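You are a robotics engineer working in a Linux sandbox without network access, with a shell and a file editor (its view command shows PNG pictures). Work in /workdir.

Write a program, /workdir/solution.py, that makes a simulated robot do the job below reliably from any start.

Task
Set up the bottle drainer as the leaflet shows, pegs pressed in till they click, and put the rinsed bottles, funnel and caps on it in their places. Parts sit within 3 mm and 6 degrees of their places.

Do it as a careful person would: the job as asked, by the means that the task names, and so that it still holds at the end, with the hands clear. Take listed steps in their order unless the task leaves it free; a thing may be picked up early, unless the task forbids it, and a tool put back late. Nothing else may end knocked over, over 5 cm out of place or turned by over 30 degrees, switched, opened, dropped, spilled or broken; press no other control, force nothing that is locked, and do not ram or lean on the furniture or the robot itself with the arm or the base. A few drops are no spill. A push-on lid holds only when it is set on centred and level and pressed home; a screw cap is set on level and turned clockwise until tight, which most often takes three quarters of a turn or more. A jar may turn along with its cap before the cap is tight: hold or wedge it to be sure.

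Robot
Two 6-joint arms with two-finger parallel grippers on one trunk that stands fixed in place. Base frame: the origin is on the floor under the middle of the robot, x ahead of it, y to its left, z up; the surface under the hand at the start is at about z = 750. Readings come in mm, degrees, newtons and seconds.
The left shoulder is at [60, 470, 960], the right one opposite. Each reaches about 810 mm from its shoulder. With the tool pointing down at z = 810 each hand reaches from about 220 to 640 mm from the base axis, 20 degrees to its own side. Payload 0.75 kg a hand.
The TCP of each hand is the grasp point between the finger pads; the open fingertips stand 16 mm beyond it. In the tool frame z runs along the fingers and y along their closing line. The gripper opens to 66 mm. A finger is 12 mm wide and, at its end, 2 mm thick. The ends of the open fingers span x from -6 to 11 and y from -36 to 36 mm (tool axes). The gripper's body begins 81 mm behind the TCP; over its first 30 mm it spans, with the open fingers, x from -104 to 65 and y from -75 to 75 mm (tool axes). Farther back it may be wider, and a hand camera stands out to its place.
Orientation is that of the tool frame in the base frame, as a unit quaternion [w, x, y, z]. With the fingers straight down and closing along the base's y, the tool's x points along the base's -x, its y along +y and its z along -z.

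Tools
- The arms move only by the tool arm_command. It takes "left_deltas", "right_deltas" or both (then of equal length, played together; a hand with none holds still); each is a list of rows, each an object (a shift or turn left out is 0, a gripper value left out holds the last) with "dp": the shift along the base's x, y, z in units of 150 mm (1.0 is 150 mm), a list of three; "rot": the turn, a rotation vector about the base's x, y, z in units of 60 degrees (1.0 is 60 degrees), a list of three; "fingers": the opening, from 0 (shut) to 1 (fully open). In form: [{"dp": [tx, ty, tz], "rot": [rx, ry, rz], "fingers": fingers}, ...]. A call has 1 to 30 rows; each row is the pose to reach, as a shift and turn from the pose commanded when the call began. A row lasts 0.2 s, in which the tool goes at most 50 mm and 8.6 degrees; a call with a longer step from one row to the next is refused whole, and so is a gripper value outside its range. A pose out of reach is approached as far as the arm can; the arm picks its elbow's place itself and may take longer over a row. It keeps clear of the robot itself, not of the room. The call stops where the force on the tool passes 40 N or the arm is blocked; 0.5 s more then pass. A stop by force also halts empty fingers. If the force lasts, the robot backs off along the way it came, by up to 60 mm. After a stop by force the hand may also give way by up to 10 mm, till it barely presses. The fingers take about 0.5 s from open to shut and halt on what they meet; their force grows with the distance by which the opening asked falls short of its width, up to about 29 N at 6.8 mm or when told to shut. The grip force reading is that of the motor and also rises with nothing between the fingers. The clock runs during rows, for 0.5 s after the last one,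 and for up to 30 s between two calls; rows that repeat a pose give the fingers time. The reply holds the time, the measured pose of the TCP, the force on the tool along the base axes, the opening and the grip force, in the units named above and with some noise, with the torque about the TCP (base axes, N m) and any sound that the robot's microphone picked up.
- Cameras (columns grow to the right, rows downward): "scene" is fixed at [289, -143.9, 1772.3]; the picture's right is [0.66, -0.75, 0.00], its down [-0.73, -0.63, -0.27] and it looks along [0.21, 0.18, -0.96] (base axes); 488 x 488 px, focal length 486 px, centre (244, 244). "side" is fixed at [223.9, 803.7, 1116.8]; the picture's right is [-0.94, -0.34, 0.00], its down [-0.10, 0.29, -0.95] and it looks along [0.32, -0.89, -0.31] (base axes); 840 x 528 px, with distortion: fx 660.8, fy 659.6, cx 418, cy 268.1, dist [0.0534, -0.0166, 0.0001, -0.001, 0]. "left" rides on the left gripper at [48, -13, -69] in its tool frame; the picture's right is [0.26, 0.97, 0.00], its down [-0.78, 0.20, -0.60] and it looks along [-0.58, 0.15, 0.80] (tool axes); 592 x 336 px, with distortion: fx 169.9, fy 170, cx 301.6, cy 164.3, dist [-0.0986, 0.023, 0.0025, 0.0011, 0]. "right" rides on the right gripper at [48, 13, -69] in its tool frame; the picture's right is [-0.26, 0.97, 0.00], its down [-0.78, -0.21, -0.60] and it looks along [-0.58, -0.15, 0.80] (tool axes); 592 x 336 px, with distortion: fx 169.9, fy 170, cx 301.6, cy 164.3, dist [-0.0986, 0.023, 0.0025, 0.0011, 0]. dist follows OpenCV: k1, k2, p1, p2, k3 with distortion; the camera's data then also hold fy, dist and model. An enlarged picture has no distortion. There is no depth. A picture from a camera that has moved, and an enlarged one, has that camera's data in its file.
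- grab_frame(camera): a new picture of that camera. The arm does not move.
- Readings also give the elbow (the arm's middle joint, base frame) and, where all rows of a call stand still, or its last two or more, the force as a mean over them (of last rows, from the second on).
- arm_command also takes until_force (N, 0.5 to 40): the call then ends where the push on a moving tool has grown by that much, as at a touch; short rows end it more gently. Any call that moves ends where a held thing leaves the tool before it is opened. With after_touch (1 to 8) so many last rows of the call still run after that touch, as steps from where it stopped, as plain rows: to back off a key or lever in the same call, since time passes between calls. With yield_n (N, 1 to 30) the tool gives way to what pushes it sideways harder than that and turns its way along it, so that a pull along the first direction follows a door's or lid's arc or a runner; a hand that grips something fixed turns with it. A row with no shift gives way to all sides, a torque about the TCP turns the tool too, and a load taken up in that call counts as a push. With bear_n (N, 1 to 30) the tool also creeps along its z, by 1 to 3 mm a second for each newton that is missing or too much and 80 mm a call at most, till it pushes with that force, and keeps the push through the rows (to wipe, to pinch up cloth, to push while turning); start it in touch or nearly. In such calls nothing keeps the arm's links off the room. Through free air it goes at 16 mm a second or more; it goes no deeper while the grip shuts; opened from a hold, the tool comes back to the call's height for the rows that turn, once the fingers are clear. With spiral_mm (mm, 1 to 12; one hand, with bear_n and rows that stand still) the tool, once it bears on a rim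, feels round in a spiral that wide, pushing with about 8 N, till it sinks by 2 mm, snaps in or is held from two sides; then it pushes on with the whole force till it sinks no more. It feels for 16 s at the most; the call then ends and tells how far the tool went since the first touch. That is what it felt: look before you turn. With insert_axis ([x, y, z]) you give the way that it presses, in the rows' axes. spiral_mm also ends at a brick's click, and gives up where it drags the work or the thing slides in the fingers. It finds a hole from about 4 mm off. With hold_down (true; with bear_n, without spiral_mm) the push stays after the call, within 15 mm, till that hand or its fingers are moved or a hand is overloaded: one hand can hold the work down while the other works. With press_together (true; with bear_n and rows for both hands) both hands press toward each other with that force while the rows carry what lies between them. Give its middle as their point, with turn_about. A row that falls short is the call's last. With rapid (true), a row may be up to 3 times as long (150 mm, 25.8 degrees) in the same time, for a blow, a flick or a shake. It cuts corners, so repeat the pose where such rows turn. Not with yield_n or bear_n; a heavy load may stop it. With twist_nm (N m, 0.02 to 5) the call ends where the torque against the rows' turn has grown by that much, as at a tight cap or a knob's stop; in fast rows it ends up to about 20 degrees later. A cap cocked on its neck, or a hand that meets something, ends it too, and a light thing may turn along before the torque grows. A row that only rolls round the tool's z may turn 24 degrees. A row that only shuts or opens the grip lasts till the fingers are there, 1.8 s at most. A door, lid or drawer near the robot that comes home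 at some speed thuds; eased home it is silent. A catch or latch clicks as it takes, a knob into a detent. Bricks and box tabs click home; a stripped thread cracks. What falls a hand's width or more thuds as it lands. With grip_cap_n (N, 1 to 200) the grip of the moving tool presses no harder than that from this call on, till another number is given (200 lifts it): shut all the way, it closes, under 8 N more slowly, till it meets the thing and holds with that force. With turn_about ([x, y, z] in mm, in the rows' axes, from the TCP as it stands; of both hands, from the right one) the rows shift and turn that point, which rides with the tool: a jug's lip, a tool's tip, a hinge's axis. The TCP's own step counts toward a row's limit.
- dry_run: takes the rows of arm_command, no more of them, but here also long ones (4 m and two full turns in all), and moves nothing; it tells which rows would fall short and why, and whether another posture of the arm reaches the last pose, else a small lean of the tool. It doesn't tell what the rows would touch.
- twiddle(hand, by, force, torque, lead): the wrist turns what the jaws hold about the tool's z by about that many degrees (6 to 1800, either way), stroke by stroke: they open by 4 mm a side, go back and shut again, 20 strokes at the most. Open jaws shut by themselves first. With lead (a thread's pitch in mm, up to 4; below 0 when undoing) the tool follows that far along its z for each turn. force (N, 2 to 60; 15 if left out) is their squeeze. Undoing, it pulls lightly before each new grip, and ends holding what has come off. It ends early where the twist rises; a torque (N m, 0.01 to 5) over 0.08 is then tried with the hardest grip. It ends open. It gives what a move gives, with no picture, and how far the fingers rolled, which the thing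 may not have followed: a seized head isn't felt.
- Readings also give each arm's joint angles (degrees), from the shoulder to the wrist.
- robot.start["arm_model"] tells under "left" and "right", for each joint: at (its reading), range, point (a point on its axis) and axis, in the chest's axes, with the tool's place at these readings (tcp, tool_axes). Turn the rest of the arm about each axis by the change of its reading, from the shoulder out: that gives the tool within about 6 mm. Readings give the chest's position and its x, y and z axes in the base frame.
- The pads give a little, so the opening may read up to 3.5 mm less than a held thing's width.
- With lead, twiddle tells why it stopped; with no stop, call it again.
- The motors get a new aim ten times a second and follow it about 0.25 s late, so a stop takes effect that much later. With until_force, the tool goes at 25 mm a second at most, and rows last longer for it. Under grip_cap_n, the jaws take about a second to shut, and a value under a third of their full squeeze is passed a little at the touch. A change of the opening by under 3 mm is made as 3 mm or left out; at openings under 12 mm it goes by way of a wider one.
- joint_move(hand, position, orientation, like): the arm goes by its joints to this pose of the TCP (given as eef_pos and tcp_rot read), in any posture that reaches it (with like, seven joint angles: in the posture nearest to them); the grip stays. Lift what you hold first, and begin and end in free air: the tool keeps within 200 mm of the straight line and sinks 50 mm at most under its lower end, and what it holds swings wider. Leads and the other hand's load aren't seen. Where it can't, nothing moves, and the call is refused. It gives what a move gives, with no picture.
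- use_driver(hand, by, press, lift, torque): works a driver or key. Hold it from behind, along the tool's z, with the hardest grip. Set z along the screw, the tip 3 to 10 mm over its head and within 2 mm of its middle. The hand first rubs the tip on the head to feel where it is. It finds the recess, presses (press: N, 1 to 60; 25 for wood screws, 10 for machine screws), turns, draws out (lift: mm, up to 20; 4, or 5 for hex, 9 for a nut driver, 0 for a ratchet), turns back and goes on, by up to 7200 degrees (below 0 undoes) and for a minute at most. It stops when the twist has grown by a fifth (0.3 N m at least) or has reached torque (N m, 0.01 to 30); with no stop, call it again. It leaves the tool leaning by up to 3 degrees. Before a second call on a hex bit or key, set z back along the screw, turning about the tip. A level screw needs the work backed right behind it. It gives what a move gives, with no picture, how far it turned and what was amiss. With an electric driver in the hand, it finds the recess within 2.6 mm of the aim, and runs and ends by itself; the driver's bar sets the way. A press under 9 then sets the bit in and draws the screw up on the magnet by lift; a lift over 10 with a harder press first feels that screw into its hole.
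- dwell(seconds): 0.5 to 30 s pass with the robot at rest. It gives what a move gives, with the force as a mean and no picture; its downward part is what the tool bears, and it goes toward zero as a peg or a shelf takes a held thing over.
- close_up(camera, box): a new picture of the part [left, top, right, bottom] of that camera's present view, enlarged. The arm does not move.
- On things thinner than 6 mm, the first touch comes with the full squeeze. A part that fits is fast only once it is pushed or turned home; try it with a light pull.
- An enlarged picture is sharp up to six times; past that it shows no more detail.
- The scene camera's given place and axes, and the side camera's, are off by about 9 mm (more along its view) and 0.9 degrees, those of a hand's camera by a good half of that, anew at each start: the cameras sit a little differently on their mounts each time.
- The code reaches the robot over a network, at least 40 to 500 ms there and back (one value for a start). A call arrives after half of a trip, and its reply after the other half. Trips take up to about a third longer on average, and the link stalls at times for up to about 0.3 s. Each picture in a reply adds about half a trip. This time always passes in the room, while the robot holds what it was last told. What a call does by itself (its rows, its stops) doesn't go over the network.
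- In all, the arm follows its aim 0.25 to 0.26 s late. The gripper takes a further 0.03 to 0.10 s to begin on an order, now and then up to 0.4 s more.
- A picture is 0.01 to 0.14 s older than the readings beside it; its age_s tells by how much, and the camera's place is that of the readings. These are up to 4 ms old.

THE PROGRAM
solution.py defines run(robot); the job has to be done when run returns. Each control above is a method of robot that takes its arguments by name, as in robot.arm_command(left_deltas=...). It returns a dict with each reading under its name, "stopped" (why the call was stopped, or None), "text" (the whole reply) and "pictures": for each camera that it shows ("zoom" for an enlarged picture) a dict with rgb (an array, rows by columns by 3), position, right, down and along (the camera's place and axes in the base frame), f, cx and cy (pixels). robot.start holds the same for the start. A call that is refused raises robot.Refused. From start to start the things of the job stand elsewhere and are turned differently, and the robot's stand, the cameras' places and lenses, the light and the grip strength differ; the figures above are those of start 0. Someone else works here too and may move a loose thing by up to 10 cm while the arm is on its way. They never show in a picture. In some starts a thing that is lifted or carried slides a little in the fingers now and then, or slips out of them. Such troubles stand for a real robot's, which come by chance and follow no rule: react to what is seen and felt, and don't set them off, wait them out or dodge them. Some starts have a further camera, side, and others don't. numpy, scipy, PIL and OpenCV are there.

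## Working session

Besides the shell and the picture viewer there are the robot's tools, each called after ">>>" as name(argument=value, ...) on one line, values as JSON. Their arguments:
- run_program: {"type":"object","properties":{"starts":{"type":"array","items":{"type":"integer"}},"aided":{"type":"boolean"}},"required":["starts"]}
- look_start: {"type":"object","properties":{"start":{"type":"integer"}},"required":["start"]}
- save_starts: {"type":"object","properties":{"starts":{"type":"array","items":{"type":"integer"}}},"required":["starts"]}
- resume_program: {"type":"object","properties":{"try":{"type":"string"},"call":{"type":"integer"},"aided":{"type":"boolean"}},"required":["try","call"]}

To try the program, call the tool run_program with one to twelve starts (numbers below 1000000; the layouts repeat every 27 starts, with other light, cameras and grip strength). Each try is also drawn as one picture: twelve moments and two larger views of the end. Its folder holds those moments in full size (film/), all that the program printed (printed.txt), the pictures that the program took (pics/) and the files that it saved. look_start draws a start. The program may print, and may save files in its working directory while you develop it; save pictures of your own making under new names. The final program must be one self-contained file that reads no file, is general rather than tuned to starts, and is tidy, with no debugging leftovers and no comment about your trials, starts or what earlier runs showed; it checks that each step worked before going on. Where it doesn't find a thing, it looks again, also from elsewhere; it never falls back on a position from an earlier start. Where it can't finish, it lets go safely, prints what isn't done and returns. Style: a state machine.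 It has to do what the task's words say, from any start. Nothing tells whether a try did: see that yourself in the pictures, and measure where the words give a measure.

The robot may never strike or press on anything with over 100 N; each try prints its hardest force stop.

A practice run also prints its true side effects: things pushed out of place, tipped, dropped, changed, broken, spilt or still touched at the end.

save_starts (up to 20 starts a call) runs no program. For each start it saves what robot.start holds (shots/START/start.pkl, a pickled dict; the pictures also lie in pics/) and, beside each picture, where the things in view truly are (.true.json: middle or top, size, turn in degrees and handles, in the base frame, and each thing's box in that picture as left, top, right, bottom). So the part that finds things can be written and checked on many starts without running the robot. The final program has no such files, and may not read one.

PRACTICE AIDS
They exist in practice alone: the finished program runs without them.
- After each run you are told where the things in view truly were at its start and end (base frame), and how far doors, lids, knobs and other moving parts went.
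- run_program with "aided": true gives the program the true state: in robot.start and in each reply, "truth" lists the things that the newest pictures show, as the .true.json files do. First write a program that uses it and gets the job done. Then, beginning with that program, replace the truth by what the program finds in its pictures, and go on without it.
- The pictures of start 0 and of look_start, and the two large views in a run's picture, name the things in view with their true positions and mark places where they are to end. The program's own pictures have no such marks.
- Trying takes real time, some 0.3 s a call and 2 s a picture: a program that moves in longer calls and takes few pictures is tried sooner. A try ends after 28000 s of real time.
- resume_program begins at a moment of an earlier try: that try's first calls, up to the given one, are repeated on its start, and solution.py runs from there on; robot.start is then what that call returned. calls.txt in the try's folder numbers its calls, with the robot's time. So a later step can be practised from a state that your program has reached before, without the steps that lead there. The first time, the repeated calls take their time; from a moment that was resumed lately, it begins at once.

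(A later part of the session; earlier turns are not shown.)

View /workdir/v/log.png

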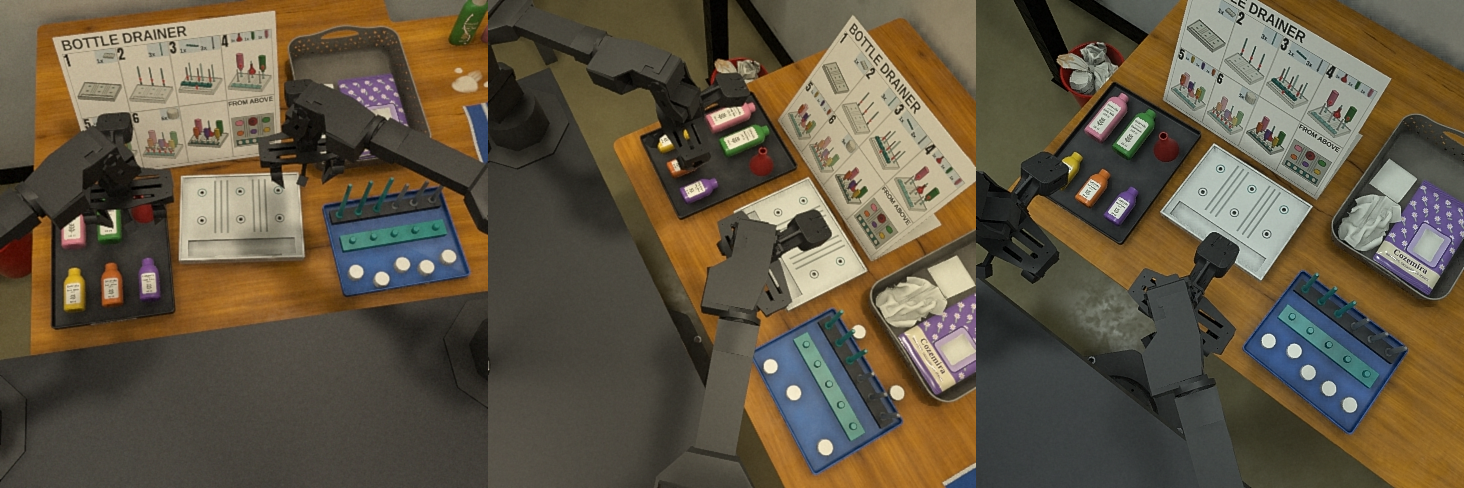

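```bash
cd /workdir; wc -l src/* dev/hooks.py; cat src/a_geometry.py src/b_shapes.py
```

```text
  104 src/a_geometry.py
  197 src/b_shapes.py
  231 src/c_vision.py
  254 src/d_arm.py
  411 src/e_plan.py
  175 src/f_eyes.py
  403 src/g_job.py
  107 dev/hooks.py
 1882 total
"""Sets up the bottle drainer and loads it with the bottles, the funnel and the caps.

Lengths are in mm and angles in degrees. Poses are 4x4 matrices, or stacks of them.
"""
import copy
from collections import namedtuple

import cv2
import numpy as np
from scipy.optimize import least_squares
from scipy.spatial.distance import cdist
from scipy.spatial.transform import Rotation

X, Y, Z = 0, 1, 2


class Trouble(Exception):
    """A step did not work."""


# ---------------------------------------------------------------- geometry

def shift(*offset):
    offset = np.asarray(offset[0] if len(offset) == 1 else offset, float)
    pose = np.zeros(offset.shape[:-1] + (4, 4)) + np.eye(4)
    pose[..., :3, 3] = offset
    return pose


def spin(axis, degrees):
    angle, i, j = np.radians(degrees), (axis + 1) % 3, (axis + 2) % 3
    pose = np.zeros(np.shape(angle) + (4, 4)) + np.eye(4)
    pose[..., i, i] = pose[..., j, j] = np.cos(angle)
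    pose[..., j, i], pose[..., i, j] = np.sin(angle), -np.sin(angle)
    return pose


def twist(vector):
    """The pose for a shift and a rotation vector."""
    vector = np.array(vector, float)
    pose = shift(vector[..., :3])
    turns = Rotation.from_rotvec(vector[..., 3:].reshape(-1, 3), degrees=True)
    pose[..., :3, :3] = turns.as_matrix().reshape(pose.shape[:-2] + (3, 3))
    return pose


def untwist(pose):
    turns = Rotation.from_matrix(pose[..., :3, :3].reshape(-1, 3, 3)).as_rotvec(degrees=True)
    return np.concatenate([at(pose), turns.reshape(at(pose).shape)], -1)


def inv(pose):
    return np.linalg.inv(pose)


def at(pose):
    return pose[..., :3, 3]


def carry(pose, points):
    return np.asarray(points, float) @ np.swapaxes(pose[..., :3, :3], -1, -2) + at(pose)[..., None, :]


def norm(vectors):
    return np.linalg.norm(vectors, axis=-1)


def change(first, second):
    """Shift and turn from one pose to another, along the world's axes."""
    step = untwist(second @ inv(first))
    step[..., :3] = at(second) - at(first)
    return step


def moved(pose, step):
    step = np.asarray(step, float)
    return shift(at(pose)) @ twist(step) @ shift(-at(pose)) @ pose


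def between(first, second, count):
    return moved(first, np.linspace(0, 1, count + 1)[1:, None] * change(first, second))


def yaw(pose):
    return np.degrees(np.arctan2(pose[1, 0], pose[0, 0]))


def level(pose, height):
    return shift(pose[0, 3], pose[1, 3], height) @ spin(Z, yaw(pose))


def aimed(heading, tilt, roll=0.0):
    """A tool attitude: fingers tilted from straight down toward a heading."""
    return spin(Z, heading) @ spin(Y, 180.0 - np.asarray(tilt)) @ spin(Z, roll)


def ramp(value, low, high):
    return np.clip((value - low) / (high - low), 0, 1)


def grid(*axes):
    return np.stack(np.meshgrid(*axes, indexing='ij'), -1).reshape(-1, len(axes)).astype(float)


# ---------------------------------------------------------------- the things

TABLE, DECK, TRAY = 750.0, 770.5, 754.0
HUES = {'teal': (180, 16, .2), 'green': (108, 30, .17), 'orange': (21.5, 7, .36), 'pink': (347, 15, .2),
        'purple': (277, 28, .15), 'yellow': (46.5, 8, .46), 'red': (7, 12, .3), 'blue': (220, 14, .2)}


def likeness(rgb, colour):
    """How well white-balanced pixels match a colour, from 0 to 1."""
    hue, strength, value = np.moveaxis(cv2.cvtColor(rgb, cv2.COLOR_RGB2HSV), -1, 0)
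    if colour == 'white':
        return ramp(strength, .34, .22) * ramp(value, .42, .56)
    if colour == 'pale':
        return ramp(strength, .45, .3) * (.6 * ramp(value, .16, .28) + .4 * ramp(value, .5, .8))
    if colour == 'grey':
        return ramp(strength, .36, .2) * ramp(value, .1, .18) * ramp(value, .82, .68)
    if colour == 'black':
        return ramp(strength, .42, .3) * ramp(value, .55, .42)
    middle, width, pale = HUES[colour]
    off = np.abs((hue - middle + 180) % 360 - 180)
    return ramp(off, 1.3 * width, .7 * width) * ramp(strength, pale - .06, pale + .06) * ramp(value, .1, .18)


class Solid:
    """A box whose upright edges are rounded, as an obstacle."""

    def __init__(self, pose, half, radius=0.0):
        self.pose, self.half, self.radius = pose, np.array(half, float), radius

    def placed(self, pose):
        return Solid(pose @ self.pose, self.half, self.radius)

    def distance(self, points):
        over = np.abs((points - at(self.pose)) @ self.pose[:3, :3]) - self.half
        x, y, z = over[..., X] + self.radius, over[..., Y] + self.radius, over[..., Z]
        side = np.hypot(np.maximum(x, 0), np.maximum(y, 0)) + np.minimum(np.maximum(x, y), 0) - self.radius
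        return np.hypot(np.maximum(side, 0), np.maximum(z, 0)) + np.minimum(np.maximum(side, z), 0)


def block(xs, ys, zs):
    limits = np.array([xs, ys, zs], float)
    return Solid(shift(limits.mean(1)), (limits[:, 1] - limits[:, 0]) / 2)


def open_box(x, y, wall, low, floor, rim):
    solids = [block((-x, x), (-y, y), (low, floor))]
    for way in (1, -1):
        solids.append(block(sorted((way * x, way * (x - wall))), (-y, y), (low, rim)))
        solids.append(block((-x, x), sorted((way * y, way * (y - wall))), (low, rim)))
    return solids


class Piece:
    """A convex body, given by cross-sections (height, half depth, half width, squareness)."""

    def __init__(self, sections, y=0.0):
        angle = np.radians(np.arange(0, 360, 7.5))
        circle = np.c_[np.cos(angle), np.sin(angle)]
        rings = [np.c_[circle / np.linalg.norm(circle, power, axis=1)[:, None] * [a, b] + [0, y], z + 0 * angle]
                 for z, a, b, power in sections]
        self.corners = np.concatenate(rings)
        self.solids, self.balls = [], []
        for low, high in zip(sections, sections[1:]):
            cuts = np.linspace(low, high, 2 + int(abs(high[2] - low[2]) // 7))
            for (z0, a0, b0, _), (z1, a1, b1, power) in zip(cuts, cuts[1:]):
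                a, b = max(a0, a1), max(b0, b1)
                self.solids.append(Solid(shift(0, y, (z0 + z1) / 2), (a, b, (z1 - z0) / 2), a * min(1, 2.2 / power)))
        heights, depths, widths = np.array(sections, float).T[:3]
        for z in np.linspace(heights[0], heights[-1], 2 + int(np.ptp(heights) // 7)):
            a, b = np.interp(z, heights, depths), np.interp(z, heights, widths)
            size = min(a, 4.0)
            count = 1 if b < 6 else int(b // 2) + 4
            turn = np.arange(count) * 2 * np.pi / count
            size = a if count == 1 else size
            height = np.clip(z, heights[0] + size, max(heights[-1] - size, heights[0] + size))
            self.balls += [((a - size) * np.cos(t), y + (b - size) * np.sin(t), height, size) for t in turn]


class Slab:
    """A box. Unless it is whole, it is recognised by its top face."""

    def __init__(self, half_x, half_y, low, high, whole=False):
        xs, ys = np.linspace(-half_x, half_x, 9), np.linspace(-half_y, half_y, 13)
        zs = [low, high] if whole else [high]
        self.corners = np.r_[grid(xs, ys[[0, -1]], zs), grid(xs[[0, -1]], ys, zs)]
        self.solids = [block((-half_x, half_x), (-half_y, half_y), (low, high))]
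        self.balls = grid([5 - half_x, half_x - 5], np.linspace(5 - half_y, half_y - 5, 21), [low + 5], [5])


def turned(*profile, y=0.0):
    return Piece([(z, radius, radius, 2) for z, radius in profile], y)


class Shape:
    """A thing's form. Its z points up when it is in its place; turns are those that leave it the same.

    marks are level edges within its contour: points, and directions from the light side to the dark one.
    """

    def __init__(self, kind, pieces, turns, width=0.0, marks=None):
        self.kind, self.pieces, self.width, self.marks = kind, pieces, width, marks
        self.size_doubt = {'bottle': .015, 'cap': .015, 'funnel': .01, 'peg': .01, 'rail': .005}.get(kind, 0)
        self.turns = spin(Z, np.arange(turns) * 360.0 / turns)
        self.round, self.soft = turns > 2, kind in ('bottle', 'cap')
        self.solids = [solid for piece in pieces for solid in piece.solids]
        self.balls = np.concatenate([piece.balls for piece in pieces])
        self.corners = np.concatenate([piece.corners for piece in pieces])
        self.top = self.corners[:, Z].max()
        self.middle = (self.corners.min(0) + self.corners.max(0)) / 2


def peg(length):
    return Shape('peg', [turned((-12, 2.8), (-10, 3.9), (0, 3.9)), turned((0, 8), (3, 8), (6.5, 4.6)),
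                         turned((6, 4.6), (length - 4.5, 4.6), (length, 2.7))], 24, 9)


def bottle(length, depth, width):
    a, b = depth / 2, width / 2
    body = Piece([(12.4, 11.5, 11.5, 2), (18.7, a - 1, b - 3.6, 2.3), (27, a, b, 2.55),
                  (length - 2, a, b, 2.55), (length, a - 2, b - 2, 2.55)])
    return Shape('bottle', [turned((0, 11.5), (13, 11.5)), body], 2, width)


def ring_marks(centre, radius, way, count=16):
    out = spin(Z, np.arange(count) * 360 / count)[:, :3, X]
    return np.c_[centre + radius * out, way * out]


def deck_marks():
    """The edges of the print on the deck."""
    rings = [ring_marks(hole, radius, way) for hole in HOLES for radius, way in ((10.2, -1), (8, 1), (4.4, -1))]
    lines = [grid(np.linspace(-32, 80, 10), [y - 2 * way], [0], [0], [way], [0])
             for y in np.outer([1, -1], [27.8, 41, 54.2]).ravel() for way in (1, -1)]
    return np.concatenate(rings + lines)


def rail_marks():
    """The long edges of the rail's top."""
    return np.concatenate([grid([16.8 * way], np.arange(-105, 106, 5), [RAIL_HEIGHT], [way], [0], [0])
                           for way in (1, -1)])


HOLES = grid([58, -8], [82, 0, -82], [0])
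STUDS = [88.0, 44.0, 0.0, -44.0, -88.0]
TROUGH_X, TROUGH_DEPTH, RAIL_HEIGHT = -70.0, 8.0, 16.0
DRAINER = Shape('drainer', [Slab(98.2, 128.2, 0, 5)], 1, marks=deck_marks())
LONG_PEG, SHORT_PEG = peg(132), peg(96)
BIG_BOTTLE, SMALL_BOTTLE = bottle(121, 34.4, 48), bottle(85, 31.4, 40)
FUNNEL = Shape('funnel', [turned((0, 28.5), (6, 28.5), (38, 9)), turned((37, 9), (66, 9))], 24, 18)
CAP = Shape('cap', [turned((0, 14.7), (16.5, 14.7), (18, 13.3))], 24, 29.5, ring_marks([0, 0, 18], 13.3, 1, 56))
RAIL = Shape('rail', [Slab(16.8, 109.8, 0, RAIL_HEIGHT, whole=True)]
             + [turned((16, 7), (26, 7), (29, 5), y=y) for y in STUDS], 2, 14, rail_marks())
HOLDER = Shape('holder', [Slab(13, 118, -16, 0)], 2)
PARTS_TRAY = Shape('tray', [Slab(104, 131, -12, 0)], 2)
BOTTLE_TRAY = Shape('tray', [Slab(154, 123, -12, 0)], 2)
TRAY_RIM, HOLDER_TOP, MOUTH_HEIGHT = 766.0, 770.0, 14.0


class Thing:
    """A part of the job.

    place is where it belongs on the deck, on top of base, and seat where it was put there. While it is loose,
    pose is where it lies, and slot a peg's spot along the holder.
    """

    def __init__(self, name, shape, colour, place, base=None):
        self.name, self.shape, self.colour, self.place, self.base = name, shape, colour, place, base
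        self.pose = self.seat = self.slot = None
        self.done, self.tries = False, 0

    def miss(self):
        """How far the seat is from the place, in mm and in degrees."""
        off = inv(self.place) @ self.seat
        ends = np.outer([0, self.shape.top], [0, 0, 1])
        turn = np.degrees(np.arccos(min(off[Z, Z], 1)))
        if not self.shape.round:
            turn = norm(untwist(off @ self.shape.turns)[:, 3:]).min()
        return norm(carry(off, ends) - ends).max(), turn


def leaflet():
    """The parts in the order of the leaflet."""
    sides = 'left', 'middle', 'right'
    back = [Thing(f'{side} long peg', LONG_PEG, 'teal', shift(hole)) for side, hole in zip(sides, HOLES[:3])]
    front = [Thing(f'{side} short peg', SHORT_PEG, 'grey', shift(hole)) for side, hole in zip(sides, HOLES[3:])]
    for k, thing in enumerate(back + front):
        thing.slot = 100.0 - 40 * k
    rail = Thing('cap rail', RAIL, 'teal', shift(TROUGH_X, 0, -TROUGH_DEPTH))
    things = back + [rail] + front + [Thing('funnel', FUNNEL, 'red', back[1].place, back[1])]
    for colour, shape, base in (('green', BIG_BOTTLE, back[2]), ('pink', BIG_BOTTLE, back[0]),
                                ('purple', SMALL_BOTTLE, front[1]), ('orange', SMALL_BOTTLE, front[0]),
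                                ('yellow', SMALL_BOTTLE, front[2])):
        things.append(Thing(f'{colour} bottle', shape, colour, base.place @ shift(0, 0, MOUTH_HEIGHT), base))
    return things + [Thing(f'cap {k + 1}', CAP, 'pale', rail.place @ shift(0, y, RAIL_HEIGHT), rail)
                     for k, y in enumerate(STUDS)]
```

```bash
cd /workdir; cat src/c_vision.py src/d_arm.py
```

```text
# ---------------------------------------------------------------- seeing

def camera_pose(picture):
    pose = shift(picture['position'])
    pose[:3, :3] = Rotation.from_matrix(np.transpose([picture[k] for k in ('right', 'down', 'along')])).as_matrix()
    return pose


def lens(picture):
    return np.array([[picture['f'], 0, picture['cx'] - .5],
                     [0, picture.get('fy', picture['f']), picture['cy'] - .5], [0, 0, 1]])


class View:
    """A white-balanced picture without distortion, and where it was taken from.

    doubt tells how far it may show a thing from where other views have it, in mm and degrees.
    """
    doubt = 0.0, 0.0

    def __init__(self, picture, pose, white):
        self.lens, self.pose, rgb = lens(picture), pose, picture['rgb']
        if 'dist' in picture:
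            rgb = cv2.undistort(rgb, self.lens, np.array(picture['dist'], float))
        self.raw = rgb
        self.rgb = (rgb / np.asarray(white)).astype(np.float32)
        self.size = np.array(rgb.shape[1::-1])
        self.hidden = np.zeros(rgb.shape[:2], np.uint8)

    def project(self, points):
        """Pixels and depths of points in the world."""
        local = (points - at(self.pose)) @ self.pose[:3, :3]
        depth = np.maximum(local[..., Z], 1e-3)
        return (local @ self.lens.T)[..., :2] / depth[..., None], depth

    def back(self, pixels, height):
        """Where the rays through some pixels meet a level plane."""
        rays = np.c_[pixels, np.ones(len(pixels))] @ (self.pose[:3, :3] @ inv(self.lens)).T
        return at(self.pose) + rays * ((height - self.pose[2, 3]) / rays[:, Z])[:, None]

    def sample(self, pixels, image=None):
        pixels = np.clip(pixels, -1e4, 1e4).astype(np.float32)
        return cv2.remap(self.rgb if image is None else image, pixels[..., 0], pixels[..., 1], cv2.INTER_LINEAR)

    def paint(self, mask, corners):
        pixels, depth = self.project(corners)
        if (depth > 12).sum() > 2:
            hull = cv2.convexHull(np.round(pixels[depth > 12] * 16).astype(np.int32))
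            cv2.fillConvexPoly(mask, hull, 1, shift=4)

    def silhouette(self, shape, pose):
        mask = np.zeros_like(self.hidden)
        for piece in shape.pieces:
            self.paint(mask, carry(pose, piece.corners))
        return mask

    def masked(self, cover, margin):
        view = copy.copy(self)
        view.hidden = self.hidden | cv2.dilate(cover, np.ones((margin, margin)))
        return view

    def hide_balls(self, balls):
        pixels, depth = self.project(balls[:, :3])
        for pixel, far, radius in zip(pixels, depth, balls[:, 3]):
            if far > 2 * radius + 12 and np.abs(pixel).max() < 1e4:
                cv2.circle(self.hidden, (int(pixel[0]), int(pixel[1])), int(self.lens[0, 0] * radius / far) + 1, 1, -1)

    def shows(self, pixels, depth):
        inside = (pixels > 4).all(-1) & (pixels < self.size - 5).all(-1) & (depth > 20)
        column, row = np.clip(pixels, 0, self.size - 1).astype(int).T
        return inside & (self.hidden[row, column] == 0)


def around(shape, pose, margin):
    """Points that enclose a thing."""
    box = grid(*np.transpose([shape.corners.min(0), shape.corners.max(0)]))
    return (carry(pose, box)[:, None] + margin * np.r_[np.eye(3), -np.eye(3)]).reshape(-1, 3)


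def outline(view, shape, pose, with_marks, floor=0.0):
    """Points on a thing's visible contour above a floor (in its own frame), and their normals in the picture."""
    points, ahead, hulls = [], [], []
    for piece in shape.pieces:
        pixels, depth = view.project(carry(pose, piece.corners))
        pixels, corners = pixels[depth > 12].astype(np.float32), piece.corners[depth > 12]
        if len(corners) < 3:
            continue
        order = cv2.convexHull(pixels, clockwise=False, returnPoints=False)[:, 0]
        loop = corners[np.r_[order, order[0]]]
        length = np.r_[0, np.cumsum(norm(np.diff(loop, axis=0)))]
        along = np.arange(.5, length[-1] - .5, max(1.5, length[-1] / 160))
        points.append(np.transpose([np.interp(along, length, c) for c in loop.T]))
        ahead.append(np.transpose([np.interp(along + .5, length, c) - np.interp(along - .5, length, c)
                                   for c in loop.T]))
    if not points:
        return np.zeros((0, 3)), np.zeros((0, 2))
    points, ahead = np.concatenate(points), np.concatenate(ahead)
    contour = len(points)
    if with_marks and shape.marks is not None:
        eye = at(inv(pose) @ view.pose) - shape.marks[:, :3]
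        facing = (eye * shape.marks[:, 3:]).sum(1) > .1 * norm(eye)
        marks = shape.marks[(eye[:, Z] > 0) & (facing | (shape is DRAINER))]
        points, ahead = np.r_[points, marks[:, :3]], np.r_[ahead, np.cross(marks[:, 3:], [0, 0, 1])]
    pixels, depth = view.project(carry(pose, points))
    tangent = view.project(carry(pose, points + .3 * ahead))[0] - pixels
    normals = tangent[:, ::-1] * [1, -1] / np.maximum(norm(tangent), 1e-9)[:, None]
    covered = view.sample((pixels + 2 * normals)[None], view.silhouette(shape, pose))[0] > 0
    covered[contour:] = False
    keep = view.shows(pixels, depth) & ~covered & (carry(pose, points)[:, Z] > floor)
    return points[keep], normals[keep]


def find_edges(view, pixels, normals, reach, colour, lenience):
    """Looks along each normal for the edge of a colour: offsets in pixels, and how sure each is.

    lenience is what an edge of another colour counts, as at a label, a highlight or a shadow.
    """
    steps = np.arange(-24, 25)
    step = np.maximum(reach / 19, .3)
    lines = pixels[:, None] + (step[:, None] * steps)[..., None] * normals[:, None]
    along = (normals[:, ::-1] * [1, -1] * (.7 + 2 * step[:, None]))[:, None]
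    rgb = sum(view.sample(lines + way * along) for way in (-1, 0, 1)) / 3
    alike = cv2.blur(likeness(rgb, colour), (5, 1))
    smooth = cv2.GaussianBlur(rgb, (5, 1), 1.1)
    middle = np.arange(5, 44)
    inner, outer = smooth[:, middle - 2], smooth[:, middle + 2]
    contrast = norm(inner - outer)
    peak = np.zeros(contrast.shape, bool)
    peak[:, 1:-1] = (contrast[:, 1:-1] >= contrast[:, :-2]) & (contrast[:, 1:-1] > contrast[:, 2:])
    if colour == 'white':
        peak &= inner.min(-1) > outer.min(-1) - .12
    offsets = step[:, None] * steps[middle]
    inside, outside = alike[:, middle - 4], alike[:, middle + 4]
    score = peak * contrast / (contrast + .1) * (lenience + (1 - lenience) * inside) * (1 - .55 * outside)
    best = np.clip((score * np.exp(-.7 * (offsets / np.maximum(reach, 1.5)[:, None]) ** 2)).argmax(1), 1, 37)
    rows = np.arange(len(best))
    before, top, after = (contrast[rows, best + k] for k in (-1, 0, 1))
    fine = np.clip((before - after) / (2 * (before - 2 * top + after) - 1e-9), -.5, .5)
    return offsets[rows, best] + fine * step, score[rows, best]


class Fit:
    """Moves a thing's model till its contour lies on the edges in some views.

    spread tells how far the guess may be off along and about the axes of the frame `about`. Each view may have the
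    thing a little elsewhere, most of all along its line of sight. pose is what they agree on and last what the last
    view makes of it; support is the share of the visible contour that was found.
    """

    def __init__(self, views, shape, colour, guess, spread, about=None, reach=6.0, squeeze=np.eye(4), floor=0.0):
        middle = carry(guess, [shape.middle])[0]
        about = shift(middle) if about is None else about
        self.shape, self.colour, self.floor = shape, colour, floor
        self.place = lambda step: about @ twist(step) @ inv(about) @ guess @ squeeze
        shares = np.zeros((len(views), 6, len(views) + 1, 7))
        for k, view in enumerate(views):
            shares[k, :, 0, :6] = np.diag(spread)
            shares[k, :, k + 1, :6] = np.diag(np.repeat(view.doubt, 3))
            shares[k, :3, k + 1, 6] = shape.size_doubt * (middle - at(view.pose)) @ about[:3, :3]
        shares = shares.reshape(len(views), 6, -1)
        self.step, reaches = np.zeros(shares.shape[-1]), [reach]
        while reaches[-1] > 1.3:
            reaches.append(reaches[-1] * .6)
        for reach in [reach] + reaches + reaches[-1:]:
            edges = [self.edges(view, share, reach) for view, share in zip(views, shares)]
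            for _ in range(4):
                self.improve([edge for edge in edges if edge])
        self.seen = sum(len(edge[2]) for edge in edges if edge)
        self.support = self.found / max(self.seen, 1)
        self.doubts = shares[0] @ inv(self.information) @ shares[0].T
        poses = self.place([spread * self.step[:6], shares[-1, :, :-1] @ self.step[:-1]]) @ inv(squeeze)
        self.pose, self.last = poses @ spin(Z, -yaw(inv(guess) @ poses[0]) * shape.round)

    def edges(self, view, share, reach):
        pose, near = self.place(share @ self.step), reach < 3
        points, normals = outline(view, self.shape, pose, near, self.floor)
        if not len(points):
            return None
        pixels, depth = view.project(carry(pose, points))
        reach = reach * view.lens[0, 0] / depth
        offsets, sure = find_edges(view, pixels, normals, reach, self.colour, .3 * near)
        return view, share, points, normals, pixels + offsets[:, None] * normals, sure, np.maximum(reach / 3, .5)

    def improve(self, edges):
        self.found, self.information, pull = 0, np.eye(len(self.step)), self.step.copy()
        for view, share, points, normals, found, sure, scale in edges:
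            poses = self.place(share @ self.step + np.r_[np.zeros((1, 6)), .01 * np.eye(6)])
            misses = ((view.project(carry(poses, points))[0] - found) * normals).sum(-1)
            slope = share.T @ (misses[1:] - misses[0]) / .01
            weight = ramp(sure, .1, .5) / (1 + (misses[0] / scale) ** 2) / (scale + .5) ** 2
            self.information += (slope * weight) @ slope.T
            pull += (slope * weight) @ misses[0]
            self.found += int(((sure > .15) & (np.abs(misses[0]) < 1.5 * scale + .3)).sum())
        self.step = self.step - np.linalg.solve(self.information, pull)


def spot(view, shape, colour, attitudes, middle, half, count=1):
    """Template search on a level plane: the best resting poses of a thing within a rectangle."""
    pitch = max(1.0, shape.top / 60, np.ptp(shape.corners[:, Y]) / 90)
    margin = norm(shape.corners - shape.middle).max() * 1.2 + 10
    found, alike = [], likeness(view.rgb, colour) * (view.hidden == 0)
    for attitude in attitudes:
        centre = carry(attitude, [shape.middle])[0]
        pose = shift(middle[X] - centre[X], middle[Y] - centre[Y], 0) @ attitude

        def plan(reach):
            xs, ys = (pitch * np.arange(-int(r / pitch), int(r / pitch) + 1) for r in reach)
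            points = grid(middle[X] + xs, middle[Y] + ys, [centre[Z]])
            return view.project(points)[0].reshape(len(xs), len(ys), 2)
        inside = view.sample(plan([margin, margin]), view.silhouette(shape, pose).astype(np.float32))
        band = cv2.dilate(inside, np.ones((9, 9))) - inside
        template = inside / max(inside.sum(), 1) - .7 * band / max(band.sum(), 1)
        scores = cv2.matchTemplate(view.sample(plan(np.add(half, margin)), alike), template, cv2.TM_CCORR)
        for _ in range(count):
            cell = np.array(np.unravel_index(scores.argmax(), scores.shape))
            offset = (cell - (np.array(scores.shape) - 1) / 2) * pitch
            found.append((float(scores.max()), shift(*offset, 0) @ pose))
            cv2.circle(scores, (int(cell[1]), int(cell[0])), int(22 / pitch), -1, -1)
    return sorted(found, key=lambda hit: -hit[0])


def whiteness(view, deck):
    """A camera's colour of white, from the deck."""
    points = carry(deck, grid(np.arange(-90, 90, 3), np.arange(-120, 120, 3), [0]))
    pixels, depth = view.project(points)
    rgb = view.sample(pixels[view.shows(pixels, depth)][None], view.raw)[0].astype(float)
    bright = np.percentile(rgb[:, 1], 70)
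    plain = rgb[(rgb.max(1) < 250) & (rgb.min(1) > .65 * rgb.max(1)) & (rgb[:, 1] > .55 * bright)]
    return bright * (np.median(plain / plain[:, 1:2], 0) if len(plain) > 30 else np.array([1, 1, .9]))


# ---------------------------------------------------------------- the arms

LIMITS = np.array([[-160, 160], [-95, 65], [40, 160], [-166, 166], [14, 120], [-166, 166]], float)
STIFFNESS = np.array([1.2, 3.3, 4.5, .8, .8, .5])     # N m per degree
RUN_UP = np.array([1.2, 3.5, 1.5, 1.2, 1.2, 1.2])     # from how far a joint comes to rest repeatably
NIMBLE = np.array([1, .25, 1, .5, .5, .3])            # how well a joint takes small steps
ARM_FREEDOM = np.array([1, 1, 1, 2, 2, 4, 6, 6, 6, .7, .7, .7, 1.5, 1.5, 1.5])
OPEN = 66.0


def links(q):
    """Frames of the six joints and of the tool, from the shoulder."""
    q = np.moveaxis(np.asarray(q, float), -1, 0)
    frames = [spin(Z, q[0])]
    for step in (spin(Y, q[1]), shift(59.55, 0, 300) @ spin(Y, q[2]), shift(0, 0, 300) @ spin(Z, q[3]),
                 spin(Y, q[4]), spin(Z, q[5]), shift(0, 0, 199.74)):
        frames.append(frames[-1] @ step)
    return frames


def angles(tool):
    """Joint angles for a tool pose from the shoulder: elbow up, wrist bent forward. NaN if out of reach."""
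    wrist = at(tool) - 199.74 * tool[..., :3, Z]
    upper, offset = np.hypot(59.55, 300), np.arctan2(59.55, 300)
    cosine = (norm(wrist) ** 2 - upper ** 2 - 300 ** 2) / (600 * upper)
    bend = np.arccos(np.where(np.abs(cosine) < 1, cosine, np.nan))
    lean = np.arctan2(norm(wrist[..., :2]), wrist[..., Z]) - np.arctan2(300 * np.sin(bend), upper + 300 * cosine)
    q = np.degrees([np.arctan2(wrist[..., Y], wrist[..., X]), lean - offset, bend + offset])
    m = spin(Y, -q[1] - q[2]) @ spin(Z, -q[0]) @ tool
    hand = np.degrees([np.arctan2(m[..., Y, Z], m[..., X, Z]), np.arccos(np.clip(m[..., Z, Z], -1, 1)),
                       np.arctan2(m[..., Z, Y], -m[..., Z, X])])
    return np.moveaxis(np.concatenate([q, hand]), 0, -1)


def torques(q, point, force, joints=6):
    """Joint torques in N m from a force at a point, which is given from the shoulder."""
    frames = links(q)
    return np.array([np.cross(point - at(frame), force) @ frame[:3, axis] / 1000 * (k < joints)
                     for k, (frame, axis) in enumerate(zip(frames, (Z, Y, Y, Z, Y, Z)))])


def give(q):
    """By how much the joints sag under the arm's weight, and by how much their friction lets them trail."""
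    frames = links(q)
    loads = ((at(frames[2]), 6.5, 2), (at(frames[3]), 5.5, 3), (carry(frames[6], [[-5, 0, -90]])[0], 6.5, 6))
    torque = sum(torques(q, point, [0, 0, -weight], joints) for point, weight, joints in loads)
    return (torque * [0, .18, .075, .67, .25, 5] + [0, .11, .146, 0, -.07, 0],
            np.abs(torque) * [0, .075, 0, 0, 0, 0] + [.15, .58, .3, .1, .18, .1])


def hand_balls(side, opening):
    """The gripper as balls (x, y, z, radius) in the tool frame."""
    balls = []
    for z in (14.5, 12, 9, 5, 0, -6, -13, -22, -33, -45, -57):
        low, high, thick = (np.interp(-z, [-16, 0, 45, 60], values) for values in
                            ([-4, -8, -26, -23], [7, 11, 26, 23], [2, 8, 27, 22]))
        radius = thick / 2
        for x in np.linspace(low + radius, high - radius, int((high - low) / thick) + 1):
            balls += [(x, way * (opening / 2 + radius), z, radius) for way in (1, -1)]
    balls += list(grid([-32, -10, 12], np.linspace(-63, 63, 8), [-81], [14]))
    balls += [(52, -13 * side, -78, 15), (32, -8 * side, -83, 9), (-100, 0, -112, 27), (-68, 0, -122, 18),
              (-45, 0, -120, 18), (-8, 0, -115, 33), (0, 0, -150, 30), (0, 0, -180, 36), (0, 0, -205, 36)]
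    return np.array(balls, float)


def carry_balls(pose, balls):
    centres = carry(pose, balls[:, :3])
    return np.concatenate([centres, np.broadcast_to(balls[:, 3:], centres.shape[:-1] + (1,))], -1)


class Arm:
    """One arm. Joint angles are as they are read; poses are the true ones, after calibration."""

    def __init__(self, robot, name):
        self.robot, self.name, self.side = robot, name, 1 if name == 'left' else -1
        self.shoulder = shift(60, 470 * self.side, 960)
        self.errors = np.zeros(15)      # of the joints (6), the camera's mount (6) and the base (3)
        self.sounds, self.partner = '', None
        self.read(robot.start)
        self.mount = inv(self.shoulder @ links(self.q)[-1]) @ camera_pose(robot.start['pictures'][name])
        self.mount[:3, 3] = 47.7, -12.65 * self.side, -69.3
        self.aim, self.way, self.trim = self.q.copy(), np.zeros(6), np.zeros(6)
        self.held = self.grip = None    # the thing in the fingers and its pose in the tool frame

    def read(self, reply):
        self.reply = reply
        self.sounds += ' '.join(line for line in reply['text'].splitlines() if line.startswith('heard'))
        self.opening = reply[self.name + '_opening']
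        q = np.array(reply[self.name + '_joint angles'])[[0, 1, 3, 4, 5, 6]]
        q[[0, 3, 5]] *= -self.side
        tool = shift(reply[self.name + '_eef_pos'])
        tool[:3, :3] = Rotation.from_quat(np.roll(reply[self.name + '_tcp_rot'], -1)).as_matrix()
        poses = self.shoulder @ links(q + np.r_[np.zeros((1, 6)), .01 * np.eye(6)])[-1]
        misses = change(poses, tool) / [.1, .1, .1, .06, .06, .06]
        slope = (misses[0] - misses[1:]) / .01
        self.q = q + np.linalg.solve(slope @ slope.T + np.eye(6) / .06 ** 2, slope @ misses[0])

    def frames(self, q, errors=None):
        errors = self.errors if errors is None else errors
        return [shift(errors[12:]) @ self.shoulder @ frame for frame in links(q + errors[:6])]

    def tool(self, q=None):
        return self.frames(self.q if q is None else q)[-1]

    def load(self):
        """The pose of the held thing."""
        return self.tool() @ self.grip

    def camera(self, q=None, errors=None):
        errors = self.errors if errors is None else errors
        return self.frames(self.q if q is None else q, errors)[-1] @ self.mount @ twist(errors[6:12])

    def joints(self, tool):
        return angles(inv(shift(self.errors[12:]) @ self.shoulder) @ tool) - self.errors[:6]

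    def balls(self, q=None, opening=None, load=True):
        """The hand, what it holds and the forearm as balls in the world."""
        frames = self.frames(self.q if q is None else q)
        hand = hand_balls(self.side, self.opening if opening is None else opening)
        if load and self.held:
            hand = np.r_[hand, carry_balls(self.grip, self.held.shape.balls)]
        forearm = grid([0], [0], np.arange(-300, -20, 45), [34])
        return np.concatenate([carry_balls(frames[-1], hand), carry_balls(frames[3], forearm)], -2)

    def send(self, path, opening=None, **options):
        """Commands a list of joint angles, in as many rows as they need."""
        rows = [self.aim]
        for q in path:
            for count in range(1, 200):
                part = np.linspace(rows[-1], q, count + 1)
                poses = links(part)[-1]
                steps = change(poses[:-1], poses[1:])
                if norm(steps[:, :3]).max() < 48 and norm(steps[:, 3:]).max() < 8.3:
                    break
            rows += list(part[1:])
        grip = {} if opening is None else {'fingers': float(np.clip(opening / OPEN, 0, 1))}
        while len(rows) > 1:
            poses = links(rows[:31])[-1]
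            steps = change(poses[0], poses[1:])
            count = int(np.cumprod(norm(steps[:, 3:]) < 168).sum())
            deltas = [dict(grip, dp=list(step[:3] / 150), rot=list(step[3:] / 60)) for step in steps[:count]]
            reply = self.robot.arm_command(**{self.name + '_deltas': deltas}, **options)
            rows = rows[count:]
            self.aim = rows[0]
            for arm in (self, self.partner):
                arm.read(reply)
            if reply['stopped']:
                for arm in (self, self.partner):
                    arm.rest_at(arm.q - give(arm.q)[0])
                raise Trouble(f'the {self.name} arm was stopped: {reply["stopped"]}')

    def rest_at(self, q):
        """Gives the arm an absolute aim, since a stopped call leaves the last one unknown."""
        tool = self.shoulder @ links(q)[-1]
        like = np.insert(q * [-self.side, 1, 1, -self.side, 1, -self.side], 2, 0)
        turn = np.roll(Rotation.from_matrix(tool[:3, :3]).as_quat(), 1)
        self.aim, self.way, self.trim = q.copy(), np.zeros(6), np.zeros(6)
        try:
            self.read(self.robot.joint_move(hand=self.name, position=list(at(tool)), orientation=list(turn),
                                            like=list(like)))
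        except self.robot.Refused:
            self.aim = self.q.copy()

    def command(self, q):
        sag, trail = give(q)
        return q - sag + trail * self.way - self.trim

    def commands(self, path):
        """What takes the joints along a path, making up for sag and friction."""
        commands, last = [], self.q + self.aim - self.command(self.q)
        for q in path:
            self.way = np.clip(self.way + (q - last) / .15, -1, 1)
            commands.append(self.command(q))
            last = q
        return np.array(commands)

    def follow(self, path, opening=None):
        self.send(self.commands(path), opening)

    def line(self, start, goal, pace):
        """Joint angles along a straight line of the tool, pace mm apart."""
        path = self.joints(between(start, goal, int(norm(at(goal) - at(start)) / pace) + 1))
        if not np.isfinite(path).all() or np.abs(np.diff(np.r_[[self.q], path], axis=0)).max() > 45:
            raise Trouble(f'the {self.name} arm cannot go straight there')
        return path

    def glide(self, offset, pace=8.0):
        """Shifts the tool along a straight line."""
        self.follow(self.line(self.tool(), shift(offset) @ self.tool(), pace))

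    def steer(self, tool, pace=6.0):
        """Goes straight on to a pose, and notes by how much the joints miss it."""
        path = self.line(self.tool(), tool, pace)
        self.follow(np.r_[path, path[-1:]])
        self.trim = self.trim + .5 * np.clip(self.q - path[-1], -1, 1)

    def settle(self, tool, onward, within=1.2, rounds=2, path=(), opening=None):
        """Brings the tool to rest at a pose, each joint arriving the way that it has to go on."""
        q, ahead = self.joints(tool), self.joints(shift(onward) @ tool)
        if not np.isfinite(q + ahead).all():
            raise Trouble(f'the {self.name} arm cannot reach there')
        way = np.where(np.abs(ahead - q) > .1, np.sign(ahead - q), 1.0)
        back = -way * RUN_UP
        away = at(self.tool(q + back + 2 * give(q)[1] * way)) - at(tool)
        back += (q - ahead) * max(0, (away @ onward / norm(onward) + 3) / norm(onward))
        for _ in range(rounds):
            self.way = way
            aim = self.command(q)
            path = [waypoint - give(waypoint)[0] for waypoint in path]
            self.send(path + [aim + back * k / 6 for k in (6, 6, 5, 4, 3, 2, 1, 0, 0)], opening)
            self.trim = self.trim + .6 * np.clip(self.q - q, -1.5, 1.5)
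            path = ()
            if norm(at(self.tool()) - at(tool)) < within:
                break

    def creep(self, tool, point, within=.6, rounds=6):
        """Nudges the joints till a point in the tool frame is straight over or under where a tool pose has it."""
        weight = np.array([1, 1, .15, .6, .6, .3]) ** 2
        for _ in range(rounds):
            poses = self.tool(self.q + np.r_[np.zeros((1, 6)), .01 * np.eye(6)])
            misses = change(poses @ shift(point), tool @ shift(point))
            if norm(misses[0, :2]) < within:
                break
            slope = (misses[0] - misses[1:]) / .01
            step = np.linalg.solve(slope * weight @ slope.T + np.diag((1.2 / NIMBLE) ** 2), slope * weight @ misses[0])
            step[1] = max(step[1], 0)
            way = np.clip(self.way + step / .1, -1, 1)
            nudge, self.way = .8 * step + .7 * give(self.q)[1] * (way - self.way), way
            self.send([self.aim + nudge] * 2)
        self.trim = self.trim + self.command(self.q) - self.aim

    def push(self, aims, point, forces):
        """Commands joint angles together with the deflections that press down at a point."""
        per_newton = torques(self.q + self.errors[:6], point - at(self.shoulder), [0, 0, -1]) / STIFFNESS
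        self.send(aims + np.outer(forces, per_newton))

    def ease(self):
        """Stops pressing."""
        self.way, self.trim = np.zeros(6), np.zeros(6)
        self.send(np.linspace(self.aim, self.command(self.q), 4)[1:])

    def open(self, opening, rows=1):
        self.send([self.aim] * rows, opening)

    def close(self, force=200):
        self.send([self.aim], 0, grip_cap_n=force)

    def holds(self, shape):
        return shape.width - (9 if shape.soft else 5) < self.opening < shape.width + 3

    def squeeze(self, shape, pose):
        """How the fingers flatten a soft thing at a pose, in the thing's frame."""
        grip = inv(self.tool()) @ pose
        return inv(grip) @ np.diag([1, min(1, (self.opening + 1.2) / shape.width) if shape.soft else 1, 1, 1]) @ grip
```

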